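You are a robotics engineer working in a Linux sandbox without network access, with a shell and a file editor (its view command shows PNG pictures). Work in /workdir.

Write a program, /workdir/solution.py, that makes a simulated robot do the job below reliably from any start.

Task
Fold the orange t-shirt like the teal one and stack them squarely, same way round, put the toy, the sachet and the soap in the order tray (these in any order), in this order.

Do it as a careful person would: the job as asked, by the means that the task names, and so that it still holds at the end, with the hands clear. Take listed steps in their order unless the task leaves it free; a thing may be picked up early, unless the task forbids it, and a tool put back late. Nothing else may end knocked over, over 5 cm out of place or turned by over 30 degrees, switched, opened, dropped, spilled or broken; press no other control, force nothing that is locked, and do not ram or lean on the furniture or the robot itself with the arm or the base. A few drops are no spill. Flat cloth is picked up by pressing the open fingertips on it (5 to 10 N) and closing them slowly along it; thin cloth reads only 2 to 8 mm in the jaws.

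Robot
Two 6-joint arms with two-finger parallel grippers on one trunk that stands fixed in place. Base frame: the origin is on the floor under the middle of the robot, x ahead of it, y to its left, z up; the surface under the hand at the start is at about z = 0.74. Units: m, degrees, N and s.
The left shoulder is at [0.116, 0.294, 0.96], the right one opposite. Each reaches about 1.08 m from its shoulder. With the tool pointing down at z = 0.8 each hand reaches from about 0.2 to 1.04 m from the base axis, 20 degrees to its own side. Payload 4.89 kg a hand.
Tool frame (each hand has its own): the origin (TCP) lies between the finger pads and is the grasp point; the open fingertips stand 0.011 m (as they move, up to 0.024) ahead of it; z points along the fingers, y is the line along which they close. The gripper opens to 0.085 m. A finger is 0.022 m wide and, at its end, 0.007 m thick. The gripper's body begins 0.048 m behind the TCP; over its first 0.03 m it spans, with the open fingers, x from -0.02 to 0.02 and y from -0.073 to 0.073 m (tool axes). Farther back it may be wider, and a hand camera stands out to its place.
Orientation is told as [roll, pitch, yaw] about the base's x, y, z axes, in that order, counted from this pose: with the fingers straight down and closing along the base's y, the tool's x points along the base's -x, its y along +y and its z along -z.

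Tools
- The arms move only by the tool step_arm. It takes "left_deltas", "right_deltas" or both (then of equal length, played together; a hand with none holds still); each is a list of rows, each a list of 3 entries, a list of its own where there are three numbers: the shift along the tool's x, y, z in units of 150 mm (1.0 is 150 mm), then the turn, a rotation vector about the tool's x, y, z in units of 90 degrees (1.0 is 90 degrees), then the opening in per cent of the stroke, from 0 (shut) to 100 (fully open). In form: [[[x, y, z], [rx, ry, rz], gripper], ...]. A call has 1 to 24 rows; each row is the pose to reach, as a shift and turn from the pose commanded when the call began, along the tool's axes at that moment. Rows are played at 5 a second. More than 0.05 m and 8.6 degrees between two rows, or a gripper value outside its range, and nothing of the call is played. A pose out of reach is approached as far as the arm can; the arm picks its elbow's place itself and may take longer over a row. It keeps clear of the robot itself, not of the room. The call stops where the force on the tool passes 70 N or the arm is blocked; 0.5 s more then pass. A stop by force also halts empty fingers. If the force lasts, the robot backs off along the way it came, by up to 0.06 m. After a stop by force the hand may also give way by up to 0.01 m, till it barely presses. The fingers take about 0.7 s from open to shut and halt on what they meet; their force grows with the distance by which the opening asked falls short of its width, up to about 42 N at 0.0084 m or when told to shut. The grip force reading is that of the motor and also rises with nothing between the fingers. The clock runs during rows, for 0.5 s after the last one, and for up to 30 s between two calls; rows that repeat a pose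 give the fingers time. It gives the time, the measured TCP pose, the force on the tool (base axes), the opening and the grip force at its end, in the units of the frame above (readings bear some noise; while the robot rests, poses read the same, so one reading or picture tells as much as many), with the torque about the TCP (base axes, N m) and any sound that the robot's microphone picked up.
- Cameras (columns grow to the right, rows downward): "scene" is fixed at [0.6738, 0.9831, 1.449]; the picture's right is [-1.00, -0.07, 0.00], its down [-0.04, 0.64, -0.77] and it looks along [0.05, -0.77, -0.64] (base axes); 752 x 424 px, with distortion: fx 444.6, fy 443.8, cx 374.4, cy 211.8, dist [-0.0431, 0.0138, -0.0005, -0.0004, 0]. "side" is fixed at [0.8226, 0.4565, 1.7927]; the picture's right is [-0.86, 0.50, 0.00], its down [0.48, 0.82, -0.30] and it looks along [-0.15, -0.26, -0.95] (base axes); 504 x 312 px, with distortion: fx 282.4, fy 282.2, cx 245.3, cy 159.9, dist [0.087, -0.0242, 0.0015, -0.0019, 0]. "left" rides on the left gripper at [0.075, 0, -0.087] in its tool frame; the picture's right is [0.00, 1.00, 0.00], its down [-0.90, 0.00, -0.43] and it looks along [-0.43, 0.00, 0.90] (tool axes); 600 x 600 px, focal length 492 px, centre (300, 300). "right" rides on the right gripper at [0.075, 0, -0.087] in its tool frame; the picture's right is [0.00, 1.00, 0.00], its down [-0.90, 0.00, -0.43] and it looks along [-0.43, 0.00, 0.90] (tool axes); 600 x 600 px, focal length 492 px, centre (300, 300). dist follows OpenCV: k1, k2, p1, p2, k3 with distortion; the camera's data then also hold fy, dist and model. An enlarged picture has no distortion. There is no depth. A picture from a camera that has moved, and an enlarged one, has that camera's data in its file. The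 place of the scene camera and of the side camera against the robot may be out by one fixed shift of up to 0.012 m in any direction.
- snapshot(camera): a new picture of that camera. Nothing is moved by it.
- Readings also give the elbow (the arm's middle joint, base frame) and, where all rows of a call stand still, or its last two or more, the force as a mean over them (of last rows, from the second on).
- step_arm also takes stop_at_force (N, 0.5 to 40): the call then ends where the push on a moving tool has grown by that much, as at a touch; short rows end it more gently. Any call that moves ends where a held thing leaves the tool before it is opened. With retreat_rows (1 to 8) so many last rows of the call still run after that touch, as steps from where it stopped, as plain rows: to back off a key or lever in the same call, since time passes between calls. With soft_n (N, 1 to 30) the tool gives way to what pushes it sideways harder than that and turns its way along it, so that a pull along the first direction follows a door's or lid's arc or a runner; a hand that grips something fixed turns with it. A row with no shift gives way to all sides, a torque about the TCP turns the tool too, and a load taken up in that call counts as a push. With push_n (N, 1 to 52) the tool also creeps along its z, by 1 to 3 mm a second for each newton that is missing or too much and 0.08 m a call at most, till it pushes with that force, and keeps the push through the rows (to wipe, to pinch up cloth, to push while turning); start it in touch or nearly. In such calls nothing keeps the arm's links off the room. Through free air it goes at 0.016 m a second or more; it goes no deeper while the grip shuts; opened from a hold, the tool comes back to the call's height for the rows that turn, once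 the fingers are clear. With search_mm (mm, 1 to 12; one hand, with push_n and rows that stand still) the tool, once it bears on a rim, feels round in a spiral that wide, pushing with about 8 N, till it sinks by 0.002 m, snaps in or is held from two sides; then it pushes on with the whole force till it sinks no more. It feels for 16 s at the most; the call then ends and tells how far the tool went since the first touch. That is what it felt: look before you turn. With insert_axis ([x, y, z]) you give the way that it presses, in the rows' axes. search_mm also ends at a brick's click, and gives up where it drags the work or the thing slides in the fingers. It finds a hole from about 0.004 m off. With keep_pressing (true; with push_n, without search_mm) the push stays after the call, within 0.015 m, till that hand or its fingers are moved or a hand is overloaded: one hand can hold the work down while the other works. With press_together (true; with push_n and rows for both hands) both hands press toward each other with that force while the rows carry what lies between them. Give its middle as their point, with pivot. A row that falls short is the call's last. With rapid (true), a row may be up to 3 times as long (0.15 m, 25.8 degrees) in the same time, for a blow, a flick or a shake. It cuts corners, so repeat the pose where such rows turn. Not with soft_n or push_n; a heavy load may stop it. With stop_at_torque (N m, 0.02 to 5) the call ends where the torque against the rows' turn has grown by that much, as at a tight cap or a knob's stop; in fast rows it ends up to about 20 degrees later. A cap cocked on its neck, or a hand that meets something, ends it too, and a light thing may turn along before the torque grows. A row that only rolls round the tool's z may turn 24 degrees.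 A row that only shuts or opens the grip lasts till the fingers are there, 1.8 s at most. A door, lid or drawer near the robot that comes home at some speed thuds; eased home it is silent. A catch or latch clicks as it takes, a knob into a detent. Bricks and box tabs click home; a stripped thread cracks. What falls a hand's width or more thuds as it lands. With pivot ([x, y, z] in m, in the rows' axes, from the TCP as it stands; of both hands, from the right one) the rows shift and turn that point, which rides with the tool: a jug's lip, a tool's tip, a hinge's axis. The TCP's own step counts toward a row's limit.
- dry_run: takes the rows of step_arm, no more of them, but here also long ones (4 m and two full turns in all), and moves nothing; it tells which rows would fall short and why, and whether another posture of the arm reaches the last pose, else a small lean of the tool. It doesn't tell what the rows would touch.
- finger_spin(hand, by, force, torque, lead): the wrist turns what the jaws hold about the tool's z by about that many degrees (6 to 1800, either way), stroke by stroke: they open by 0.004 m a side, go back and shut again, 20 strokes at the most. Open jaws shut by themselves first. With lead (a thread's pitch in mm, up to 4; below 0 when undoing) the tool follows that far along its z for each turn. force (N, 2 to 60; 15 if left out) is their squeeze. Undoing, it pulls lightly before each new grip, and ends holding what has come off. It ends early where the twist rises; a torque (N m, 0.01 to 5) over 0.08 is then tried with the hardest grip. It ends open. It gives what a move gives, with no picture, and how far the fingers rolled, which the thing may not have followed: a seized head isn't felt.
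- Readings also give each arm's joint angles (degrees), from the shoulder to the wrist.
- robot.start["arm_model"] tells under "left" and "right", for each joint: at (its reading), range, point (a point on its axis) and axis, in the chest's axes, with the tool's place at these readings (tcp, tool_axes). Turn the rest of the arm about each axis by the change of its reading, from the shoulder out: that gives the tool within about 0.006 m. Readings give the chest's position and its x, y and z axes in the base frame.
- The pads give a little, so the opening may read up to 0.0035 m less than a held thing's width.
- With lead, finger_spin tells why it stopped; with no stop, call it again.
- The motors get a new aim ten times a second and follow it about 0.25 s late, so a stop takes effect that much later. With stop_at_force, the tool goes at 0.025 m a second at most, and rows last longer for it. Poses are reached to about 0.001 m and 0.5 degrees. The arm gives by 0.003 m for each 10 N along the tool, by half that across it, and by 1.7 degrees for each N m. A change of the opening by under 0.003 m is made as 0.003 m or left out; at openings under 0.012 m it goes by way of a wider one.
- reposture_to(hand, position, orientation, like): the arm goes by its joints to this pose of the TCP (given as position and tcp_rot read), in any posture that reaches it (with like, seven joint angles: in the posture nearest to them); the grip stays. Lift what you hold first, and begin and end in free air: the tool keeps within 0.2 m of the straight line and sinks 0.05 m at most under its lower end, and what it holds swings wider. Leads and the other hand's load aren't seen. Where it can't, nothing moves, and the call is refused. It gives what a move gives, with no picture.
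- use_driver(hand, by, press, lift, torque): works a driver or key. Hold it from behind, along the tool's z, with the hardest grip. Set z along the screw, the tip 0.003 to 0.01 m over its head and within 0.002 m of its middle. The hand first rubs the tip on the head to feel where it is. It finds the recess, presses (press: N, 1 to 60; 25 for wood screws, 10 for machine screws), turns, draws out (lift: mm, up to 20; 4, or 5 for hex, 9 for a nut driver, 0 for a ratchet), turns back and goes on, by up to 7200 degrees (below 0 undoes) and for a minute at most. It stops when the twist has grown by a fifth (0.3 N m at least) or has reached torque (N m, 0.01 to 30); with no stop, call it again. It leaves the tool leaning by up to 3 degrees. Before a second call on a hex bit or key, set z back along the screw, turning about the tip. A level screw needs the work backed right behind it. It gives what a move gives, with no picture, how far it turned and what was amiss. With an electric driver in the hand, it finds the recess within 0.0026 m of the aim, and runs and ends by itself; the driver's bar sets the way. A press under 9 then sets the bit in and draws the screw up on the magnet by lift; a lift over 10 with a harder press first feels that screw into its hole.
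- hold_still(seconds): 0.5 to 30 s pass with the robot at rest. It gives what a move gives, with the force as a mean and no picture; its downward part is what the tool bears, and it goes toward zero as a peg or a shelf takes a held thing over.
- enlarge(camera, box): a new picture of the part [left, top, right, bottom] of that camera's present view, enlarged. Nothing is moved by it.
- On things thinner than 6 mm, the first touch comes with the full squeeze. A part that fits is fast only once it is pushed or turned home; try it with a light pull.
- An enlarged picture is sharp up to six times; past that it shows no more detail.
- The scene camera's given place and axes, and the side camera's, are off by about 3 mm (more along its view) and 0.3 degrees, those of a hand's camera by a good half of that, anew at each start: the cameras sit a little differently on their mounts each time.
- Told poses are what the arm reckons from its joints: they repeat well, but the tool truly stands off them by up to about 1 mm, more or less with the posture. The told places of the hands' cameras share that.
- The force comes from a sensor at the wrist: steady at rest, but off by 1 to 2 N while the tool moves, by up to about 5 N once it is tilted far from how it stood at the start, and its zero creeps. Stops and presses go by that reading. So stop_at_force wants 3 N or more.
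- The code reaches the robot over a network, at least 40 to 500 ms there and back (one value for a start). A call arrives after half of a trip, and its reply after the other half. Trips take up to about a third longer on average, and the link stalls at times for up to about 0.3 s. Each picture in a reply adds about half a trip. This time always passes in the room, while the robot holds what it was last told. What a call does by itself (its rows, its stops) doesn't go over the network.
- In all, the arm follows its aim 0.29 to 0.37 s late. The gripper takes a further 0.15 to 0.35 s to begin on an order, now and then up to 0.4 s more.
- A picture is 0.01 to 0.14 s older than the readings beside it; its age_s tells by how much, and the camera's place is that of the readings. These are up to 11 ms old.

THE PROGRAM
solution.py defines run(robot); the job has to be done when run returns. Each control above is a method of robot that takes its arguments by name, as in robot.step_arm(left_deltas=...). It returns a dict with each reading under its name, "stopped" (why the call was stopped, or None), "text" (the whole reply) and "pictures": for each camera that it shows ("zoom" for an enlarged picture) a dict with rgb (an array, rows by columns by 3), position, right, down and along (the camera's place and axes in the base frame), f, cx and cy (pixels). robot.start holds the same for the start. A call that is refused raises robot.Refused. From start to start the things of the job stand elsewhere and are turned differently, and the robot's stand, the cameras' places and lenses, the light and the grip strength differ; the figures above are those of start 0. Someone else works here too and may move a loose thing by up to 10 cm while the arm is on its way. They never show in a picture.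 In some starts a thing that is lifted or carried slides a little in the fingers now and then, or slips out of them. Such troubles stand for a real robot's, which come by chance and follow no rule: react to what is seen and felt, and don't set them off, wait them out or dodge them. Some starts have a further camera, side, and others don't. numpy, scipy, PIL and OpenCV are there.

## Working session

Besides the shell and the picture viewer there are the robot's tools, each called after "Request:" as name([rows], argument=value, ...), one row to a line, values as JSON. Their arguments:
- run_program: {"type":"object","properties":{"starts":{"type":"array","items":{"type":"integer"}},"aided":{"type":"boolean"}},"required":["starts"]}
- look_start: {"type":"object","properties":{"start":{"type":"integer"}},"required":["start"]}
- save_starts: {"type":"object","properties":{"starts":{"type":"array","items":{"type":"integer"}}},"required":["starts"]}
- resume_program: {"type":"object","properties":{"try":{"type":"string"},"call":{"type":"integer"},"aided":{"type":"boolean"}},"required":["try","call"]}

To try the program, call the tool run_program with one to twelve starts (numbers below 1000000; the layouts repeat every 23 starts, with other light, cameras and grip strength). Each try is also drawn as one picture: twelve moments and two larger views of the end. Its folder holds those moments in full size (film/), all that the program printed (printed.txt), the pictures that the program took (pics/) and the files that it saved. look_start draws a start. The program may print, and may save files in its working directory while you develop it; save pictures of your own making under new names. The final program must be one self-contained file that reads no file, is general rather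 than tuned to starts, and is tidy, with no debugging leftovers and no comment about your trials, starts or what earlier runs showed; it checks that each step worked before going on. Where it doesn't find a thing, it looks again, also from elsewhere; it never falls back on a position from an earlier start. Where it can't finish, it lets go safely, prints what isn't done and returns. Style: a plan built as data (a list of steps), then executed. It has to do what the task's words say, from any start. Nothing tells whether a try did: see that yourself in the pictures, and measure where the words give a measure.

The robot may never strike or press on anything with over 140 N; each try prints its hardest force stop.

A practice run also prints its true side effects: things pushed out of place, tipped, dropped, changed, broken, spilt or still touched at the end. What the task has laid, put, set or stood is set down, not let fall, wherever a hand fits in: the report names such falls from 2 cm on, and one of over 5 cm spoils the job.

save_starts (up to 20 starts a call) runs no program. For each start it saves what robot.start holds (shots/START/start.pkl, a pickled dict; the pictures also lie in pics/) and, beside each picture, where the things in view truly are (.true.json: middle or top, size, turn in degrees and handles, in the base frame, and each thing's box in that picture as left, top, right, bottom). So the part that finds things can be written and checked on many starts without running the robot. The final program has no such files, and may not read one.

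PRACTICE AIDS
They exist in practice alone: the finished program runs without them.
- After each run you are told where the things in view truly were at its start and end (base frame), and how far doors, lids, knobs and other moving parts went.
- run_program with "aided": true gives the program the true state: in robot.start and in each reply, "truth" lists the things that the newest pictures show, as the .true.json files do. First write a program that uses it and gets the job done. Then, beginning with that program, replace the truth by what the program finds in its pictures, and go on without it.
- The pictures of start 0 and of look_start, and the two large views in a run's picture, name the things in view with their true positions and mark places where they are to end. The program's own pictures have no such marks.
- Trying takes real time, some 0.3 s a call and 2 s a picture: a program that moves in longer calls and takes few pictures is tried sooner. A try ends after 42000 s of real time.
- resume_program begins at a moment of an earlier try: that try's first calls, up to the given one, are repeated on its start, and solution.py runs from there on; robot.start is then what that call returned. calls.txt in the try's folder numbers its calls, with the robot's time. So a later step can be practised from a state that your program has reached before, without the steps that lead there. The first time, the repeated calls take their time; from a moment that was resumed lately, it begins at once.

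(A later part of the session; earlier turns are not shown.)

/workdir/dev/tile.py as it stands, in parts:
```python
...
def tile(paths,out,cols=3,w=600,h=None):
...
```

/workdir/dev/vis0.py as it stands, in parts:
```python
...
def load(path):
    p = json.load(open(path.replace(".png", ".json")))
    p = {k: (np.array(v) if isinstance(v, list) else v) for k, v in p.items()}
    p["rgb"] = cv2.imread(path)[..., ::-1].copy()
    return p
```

View /workdir/dev/t.png

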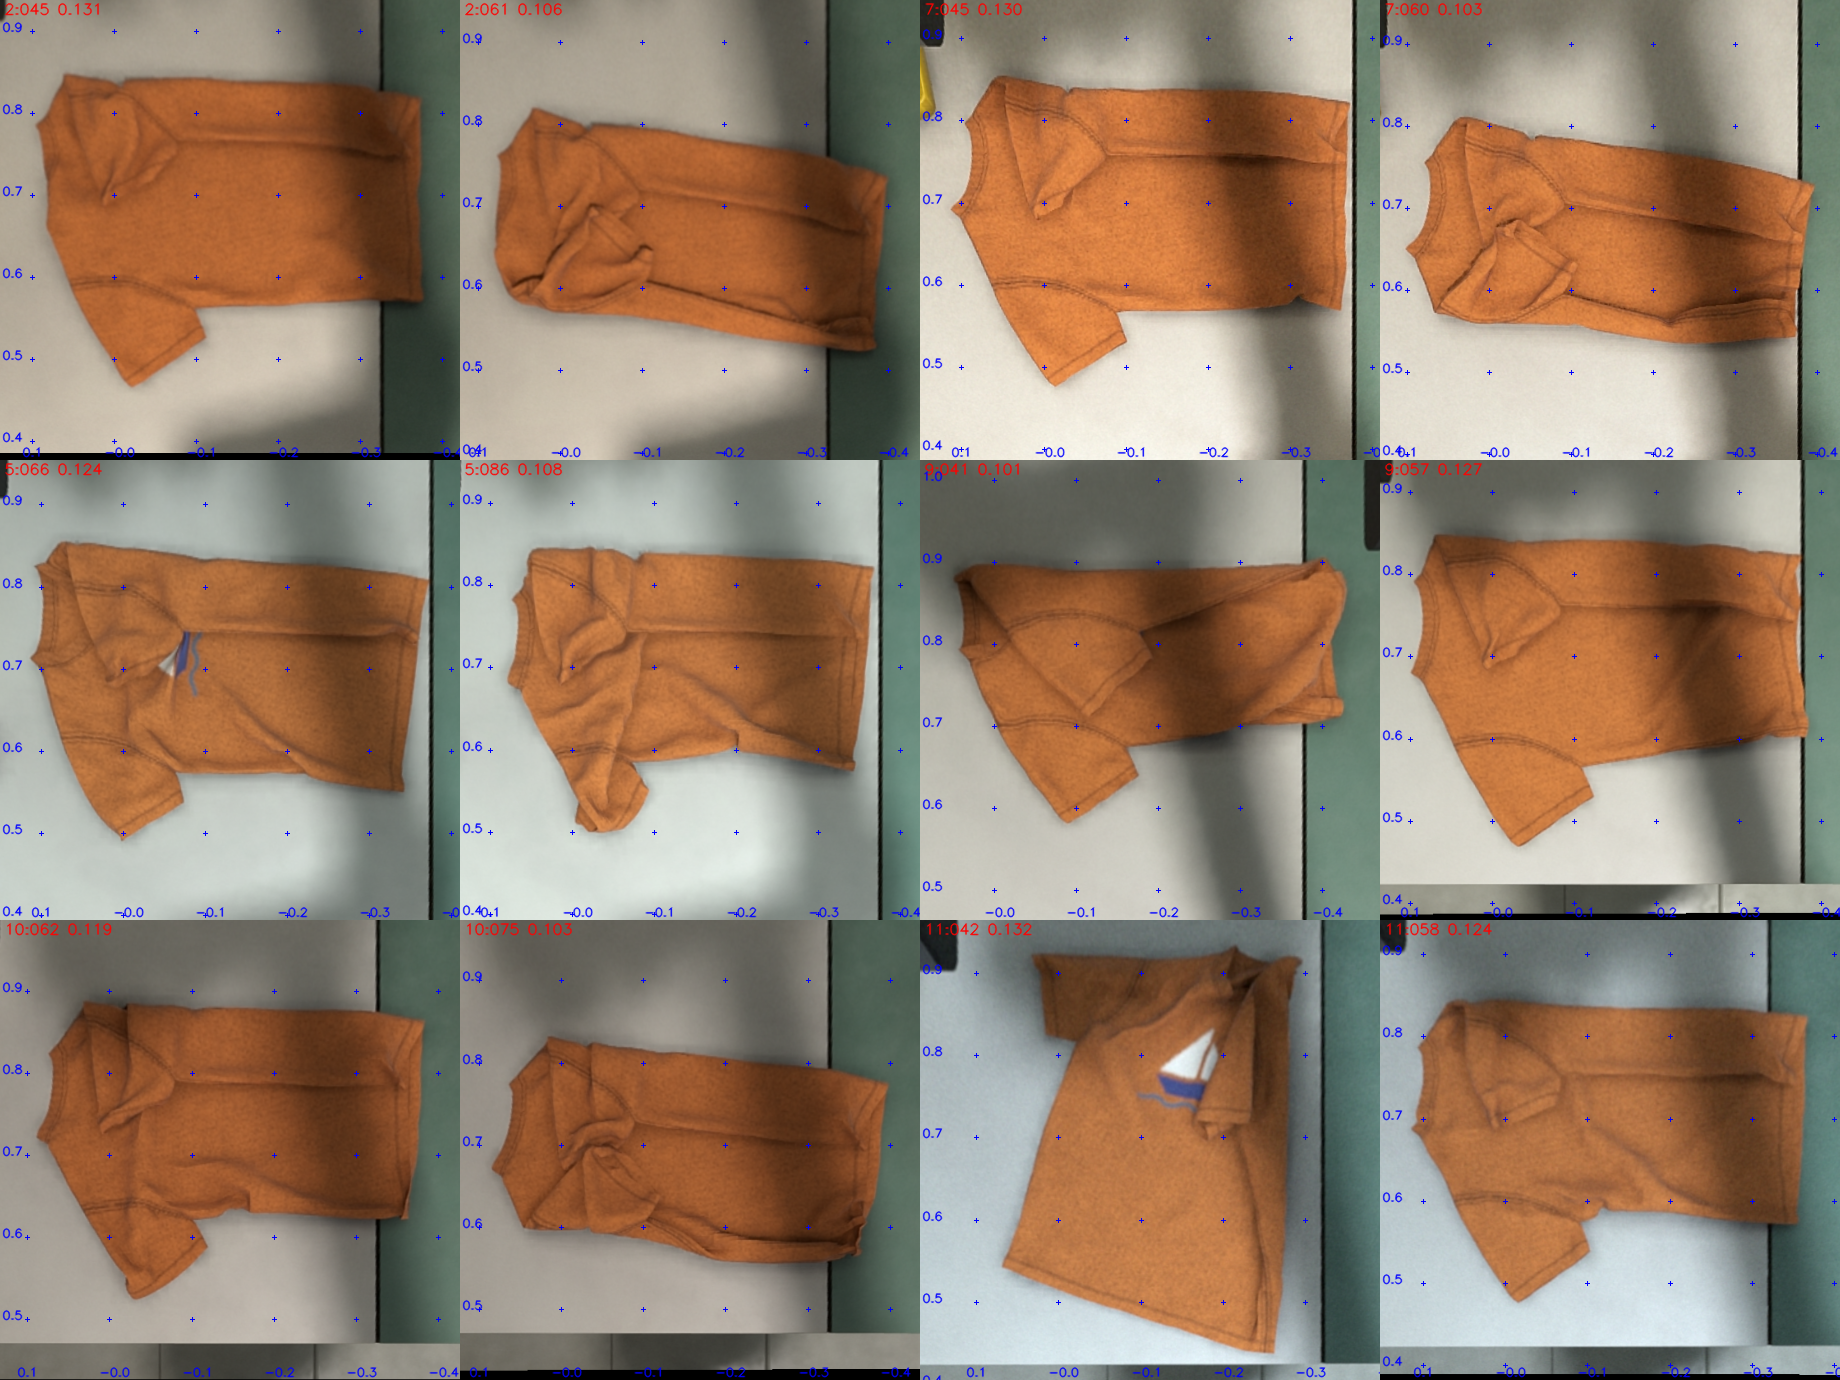

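```bash
cd /workdir; for s in 8 10; do sed -n '/PLACE toy/,$p' runs/010_start$s/log.txt | grep -v snapshot | grep -v TRUTH | cut -c1-200 | sed -n 1,7p; done; for s in 0 4 6 9 11; do sed -n '/PLACE toy/,$p' runs/010_start$s/log.txt | grep -v snapshot | grep -v TRUTH | cut -c1-200 | sed -n 5,6p; done; python3 - <<'E'
import cv2,glob,numpy as np,sys
sys.path.insert(0,'/workdir/dev'); from tile import tile
ims=[]
for s in (8,10): ims+=sorted(glob.glob(f'/workdir/runs/010_start{s}/pics/*_left.png'))[-3:]
tile(ims,'/workdir/dev/t.png',3,500)
E
```

```text
PLACE toy [-0.028 -0.041] 0.0 0.0 [0.907 0.393] 10.961 ['soap', 'sachet']
[136] 4r t=266.0 real=4 l [0.71,0.394,1.177] [0,15,-2] F[0.6,-0.4,-0.3] w0.0853 g0.0  
[138] 4r t=267.7 real=3 l [0.734,0.338,1.001] [1,8,12] F[0.1,-0.3,0.0] w0.0853 g0.1  ['left hand out of reach,approached as far as the arm can: row 3 (row 3: the arm would meet the other arm; short by
[140] 7r t=269.6 real=3 l [0.734,0.338,1.001] [1,8,11] F[0.2,-0.2,-0.3] w0.0772 g0.0  ['left hand out of reach,approached as far as the arm can: row 1 (row 1: the arm would meet the other arm; short b
[141] 6r t=271.2 real=2 l [0.733,0.339,0.999] [1,8,11] F[0.4,0.3,0.5] w0.0445 g0.0  ['left hand out of reach,approached as far as the arm can: row 1 (row 1: the arm would meet the other arm; short by 
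TROUBLE the fingers met something beside the toy
[142] 1r t=272.6 real=2 l [0.733,0.339,0.999] [1,8,11] F[0.4,0.4,0.1] w0.0592 g0.0  
PLACE toy [-0.028 -0.043] 2.5 0.0 [0.985 0.291] 4.513 ['soap', 'sachet']
[153] 4r t=260.5 real=4 l [0.751,0.305,1.172] [0,10,-9] F[0.5,0.3,-0.6] w0.0848 g0.1  
[155] 4r t=261.7 real=2 l [0.758,0.3,1.139] [0,9,-8] F[0.3,0.2,0.6] w0.0848 g0.2  ['left hand out of reach,approached as far as the arm can: row 1 (row 1: the arm would meet the other arm; short by 0.
[157] 10r t=263.6 real=3 l [0.758,0.3,1.139] [0,9,-8] F[-0.1,0.2,0.5] w0.08 g0.1  ['left hand out of reach,approached as far as the arm can: row 1 (row 1: the arm would meet the other arm; short by 0.
[158] 9r t=265.5 real=4 l [0.76,0.299,1.128] [0,9,-8] F[-0.3,0.6,0.1] w0.044 g0.0  ['left hand out of reach,approached as far as the arm can: row 1 (row 1: the arm would meet the other arm; short by 0
TROUBLE the fingers met something beside the toy
[159] 1r t=266.9 real=3 l [0.76,0.299,1.128] [0,9,-8] F[-0.5,0.2,-0.1] w0.06 g0.0  
[138] 1r t=227.6 real=3 l [0.783,0.341,0.768] [0,0,2] F[-0.3,0.9,0.4] w0.0443 g0.1  
[139] 1r t=228.9 real=2 l [0.783,0.341,0.768] [0,0,2] F[-0.2,0.4,0.5] w0.0283 g0.1  
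[132] 1r t=231.8 real=4 l [0.722,0.21,0.768] [0,0,26] F[-0.8,0.1,0.4] w0.0441 g0.1  
[133] 1r t=233.4 real=3 l [0.722,0.21,0.768] [0,0,26] F[-0.7,0.1,0.3] w0.0279 g0.0  
[144] 1r t=267.8 real=4 l [0.835,0.333,0.769] [0,-5,9] F[-0.5,-0.7,0.3] w0.0444 g0.1  
[145] 1r t=269.3 real=4 l [0.835,0.333,0.769] [0,-5,9] F[-0.5,-0.6,0.1] w0.0276 g0.0  
[142] 1r t=242.0 real=3 l [0.78,0.209,0.768] [0,0,-17] F[0.0,0.1,-0.6] w0.0437 g0.0  
[143] 1r t=243.4 real=3 l [0.78,0.209,0.768] [0,0,-17] F[-0.3,0.0,-0.2] w0.0277 g0.1  
[130] 1r t=210.0 real=5 l [0.769,0.267,0.769] [0,0,9] F[0.1,-0.2,0.4] w0.0444 g0.1  
[131] 1r t=211.4 real=3 l [0.769,0.267,0.769] [0,0,9] F[0.2,-0.5,0.3] w0.0284 g0.1  
```

View /workdir/dev/t.png

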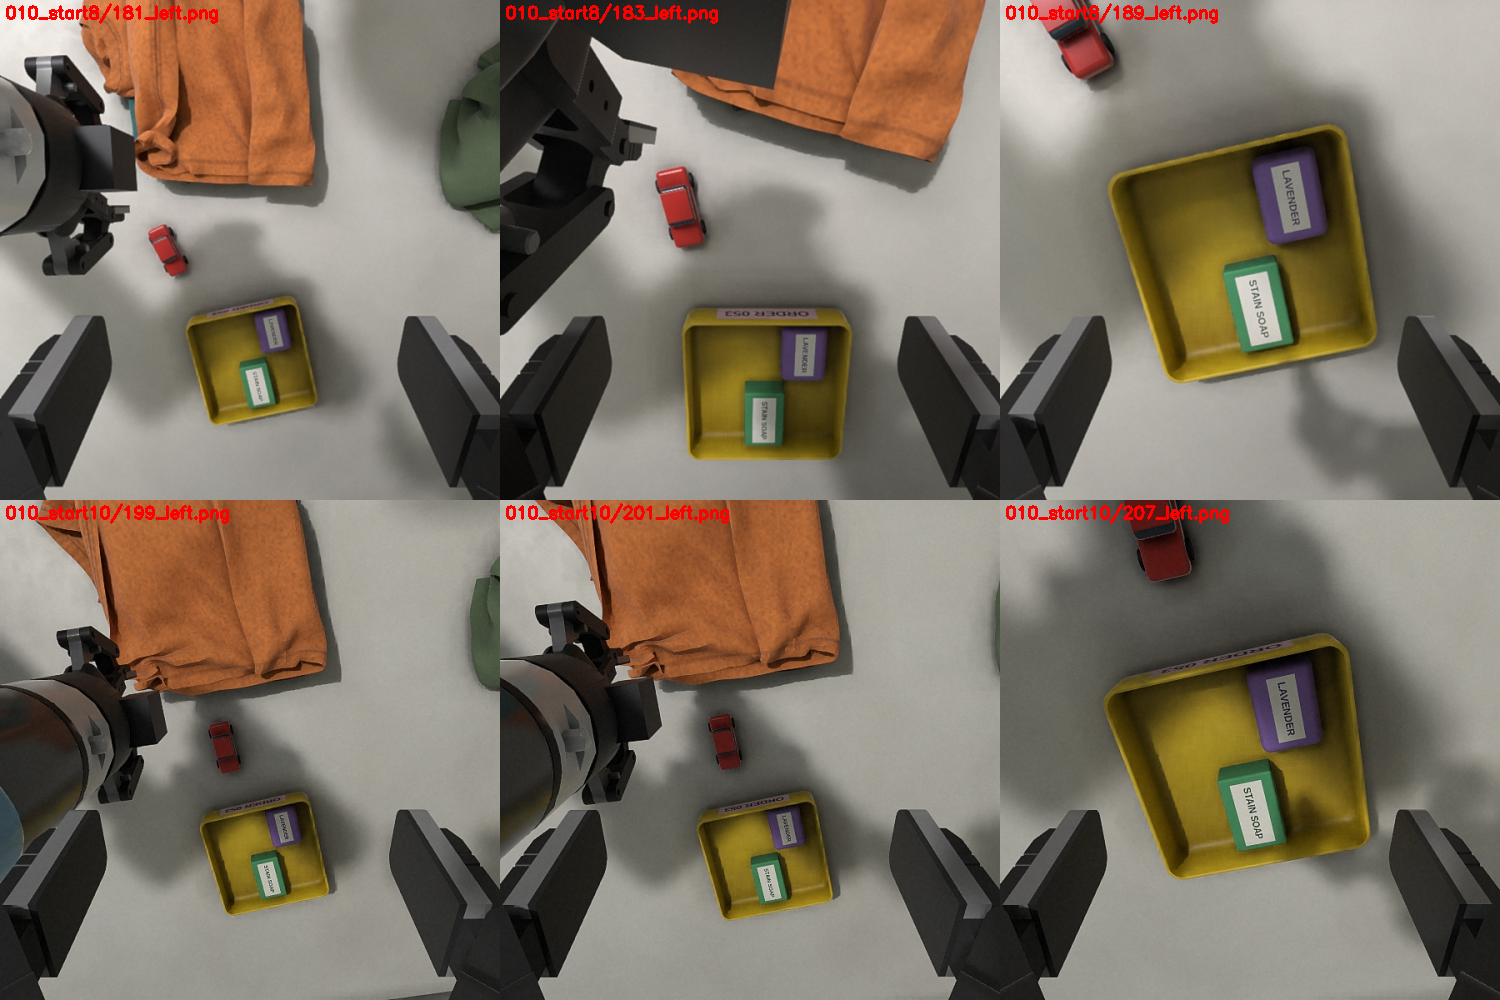

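```bash
cd /workdir; for s in 8 10; do sed -n '/STEP stack/,/STEP goods/p' runs/010_start$s/log.txt | grep -v snapshot | grep -v TRUTH | cut -c1-420 | tail -n 8; done; grep -h "out of reach" runs/010_start*/log.txt | sed 's/.*\[.\(left\|right\) hand/\1/' | sed 's/[0-9.]\+/N/g' | cut -c1-130 | sort | uniq -c; python3 - <<'E'
import json,glob,numpy as np
for s in range(12):
    th={}
    for f in glob.glob(f'/workdir/shots/{s}/pics/*.true.json'):
        for t in json.load(open(f))['things']: th[t['name']]=t
    print(s,[(n.split()[-1][:5] if 'teal' not in n else 'teal',np.round(t.get('centre',t.get('top'))[:2],2).tolist()) for n,t in th.items() if 'grey' not in n])
E
```

```text
[85] 23r t=198.6 real=115 l [0.365,0.446,1.085] [3,5,90] F[0.5,-0.5,0.4] w0.0037 g25.9 | r [0.362,0.283,1.083] [-4,-3,90] F[-0.1,0.4,0.4] w0.002 g25.7  
[87] 15r t=202.7 real=117 l [0.654,0.448,0.813] [3,4,90] F[-2.6,0.3,7.2] w0.0041 g26.0 | r [0.65,0.283,0.81] [-4,-3,90] F[-1.9,0.8,1.8] w0.002 g26.0  
[89] 1r t=205.5 real=78 l [0.654,0.448,0.814] [3,4,90] F[0.4,-0.1,0.5] w0.0462 g0.1 | r [0.65,0.283,0.81] [-4,-3,90] F[-0.1,0.6,0.5] w0.0456 g0.1  
[90] 3r t=206.9 real=25 l [0.665,0.451,0.899] [2,4,90] F[0.8,-0.8,0.4] w0.0462 g0.1 | r [0.658,0.281,0.897] [-4,-3,90] F[0.0,0.7,0.5] w0.0456 g0.0  
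[91] 8r t=208.0 real=2 l [0.665,0.451,0.959] [2,4,90] F[0.0,-0.1,-0.1] w0.0462 g0.0 | r [0.656,0.279,0.944] [-4,-3,90] F[-0.2,0.9,0.4] w0.0456 g0.0  ['right hand out of reach,approached as far as the arm can: row 1 (row 1: joint 3 at its end (1 is at the shoulder); short by 0.013 m and 0.0 degrees)']
[92] 5r t=209.9 real=4 l [0.592,0.374,1.102] [3,23,10] F[0.9,0.4,-0.7] w0.0853 g0.2  ['left hand out of reach,approached as far as the arm can: row 5 (row 5: the arm would meet the other arm; short by 0.034 m and 16.0 degrees)']
STACKED run -0.166 0.132 reach -0.146 0.113 size 0.298 0.259 area 0.054
STEP goods
[84] 21r t=170.5 real=130 l [0.439,0.382,1.081] [0,0,89] F[0.3,-0.4,0.3] w0.0028 g32.5 | r [0.439,0.201,1.083] [0,0,89] F[-0.4,-0.1,0.1] w0.0032 g32.7  
[86] 15r t=174.5 real=95 l [0.729,0.378,0.811] [0,0,89] F[-3.1,0.7,6.9] w0.0028 g32.5 | r [0.728,0.194,0.811] [0,0,89] F[-2.9,-0.5,4.8] w0.0032 g32.9  
[88] 1r t=178.1 real=76 l [0.73,0.378,0.812] [0,0,89] F[0.0,0.1,1.0] w0.046 g0.1 | r [0.728,0.194,0.812] [0,0,89] F[0.5,0.2,0.6] w0.046 g0.1  
[89] 3r t=179.6 real=25 l [0.739,0.377,0.898] [0,0,89] F[-0.1,-0.2,0.3] w0.046 g0.1 | r [0.737,0.193,0.877] [0,0,89] F[-0.6,-0.4,-0.4] w0.046 g0.0  ['right hand out of reach,approached as far as the arm can: row 3 (row 3: joint 3 at its end (1 is at the shoulder); short by 0.022 m and 0.0 degrees)']
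[90] 7r t=180.6 real=2 l [0.739,0.377,0.957] [0,0,89] F[-0.4,0.2,-0.1] w0.046 g0.0 | r [0.736,0.191,0.888] [0,0,89] F[-0.6,-0.2,0.1] w0.046 g0.0  ['right hand out of reach,approached as far as the arm can: row 1 (row 1: joint 3 at its end (1 is at the shoulder); short by 0.048 m and 0.0 degrees)']
[91] 5r t=182.6 real=3 l [0.655,0.282,1.13] [0,25,-13] F[-0.5,0.5,-0.2] w0.0852 g0.0  
STACKED run -0.181 0.122 reach -0.176 0.114 size 0.302 0.289 area 0.063
STEP goods
     13 left out of reach,approached as far as the arm can: row N (row N: joint N at its end (N is at the shoulder); short by N m and N de
     21 left out of reach,approached as far as the arm can: row N (row N: the arm would meet the other arm; short by N m and N degrees)']
      3 right out of reach,approached as far as the arm can: row N (row N: joint N at its end (N is at the shoulder); short by N m and N d
0 [('t-shi', [0.6, 0.02]), ('toy', [0.78, 0.34]), ('tray', [0.93, 0.48]), ('sache', [0.76, 0.55]), ('soap', [0.78, 0.44]), ('teal', [0.56, 0.45])]
1 [('t-shi', [0.77, -0.07]), ('toy', [0.92, 0.18]), ('tray', [1.09, 0.22]), ('sache', [0.97, 0.39]), ('soap', [0.92, 0.3]), ('teal', [0.72, 0.27])]
2 [('t-shi', [0.47, -0.08]), ('toy', [0.59, 0.24]), ('tray', [0.76, 0.27]), ('sache', [0.58, 0.44]), ('soap', [0.59, 0.34]), ('teal', [0.38, 0.31]), ('short', [0.47, 0.72])]
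3 [('t-shi', [0.81, -0.08]), ('toy', [0.91, 0.21]), ('tray', [1.08, 0.3]), ('sache', [0.87, 0.38]), ('soap', [0.86, 0.29]), ('teal', [0.66, 0.28])]
4 [('t-shi', [0.64, -0.13]), ('toy', [0.72, 0.21]), ('tray', [0.89, 0.24]), ('sache', [0.75, 0.4]), ('soap', [0.75, 0.3]), ('teal', [0.53, 0.26]), ('short', [0.62, 0.67])]
5 [('t-shi', [0.56, -0.12]), ('toy', [0.61, 0.18]), ('tray', [0.79, 0.3]), ('sache', [0.63, 0.38]), ('soap', [0.63, 0.3]), ('teal', [0.44, 0.33]), ('short', [0.52, 0.67])]
6 [('t-shi', [0.74, 0.02]), ('toy', [0.84, 0.33]), ('tray', [0.99, 0.35]), ('sache', [0.87, 0.55]), ('soap', [0.84, 0.44]), ('teal', [0.63, 0.45])]
7 [('t-shi', [0.58, -0.15]), ('toy', [0.72, 0.23]), ('tray', [0.87, 0.22]), ('sache', [0.74, 0.38]), ('soap', [0.71, 0.3]), ('teal', [0.54, 0.32]), ('short', [0.62, 0.67])]
8 [('t-shi', [0.64, -0.03]), ('toy', [0.75, 0.28]), ('tray', [0.91, 0.39]), ('sache', [0.73, 0.46]), ('soap', [0.74, 0.39]), ('teal', [0.54, 0.36])]
9 [('t-shi', [0.71, -0.06]), ('toy', [0.78, 0.21]), ('tray', [0.95, 0.25]), ('sache', [0.79, 0.38]), ('soap', [0.77, 0.3]), ('teal', [0.58, 0.29]), ('short', [0.67, 0.67])]
10 [('t-shi', [0.74, -0.02]), ('toy', [0.83, 0.26]), ('tray', [0.98, 0.29]), ('sache', [0.82, 0.41]), ('soap', [0.84, 0.32]), ('teal', [0.63, 0.29])]
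11 [('t-shi', [0.67, 0.0]), ('toy', [0.77, 0.27]), ('tray', [0.93, 0.29]), ('sache', [0.81, 0.44]), ('soap', [0.77, 0.35]), ('teal', [0.58, 0.36]), ('short', [0.67, 0.72])]
```

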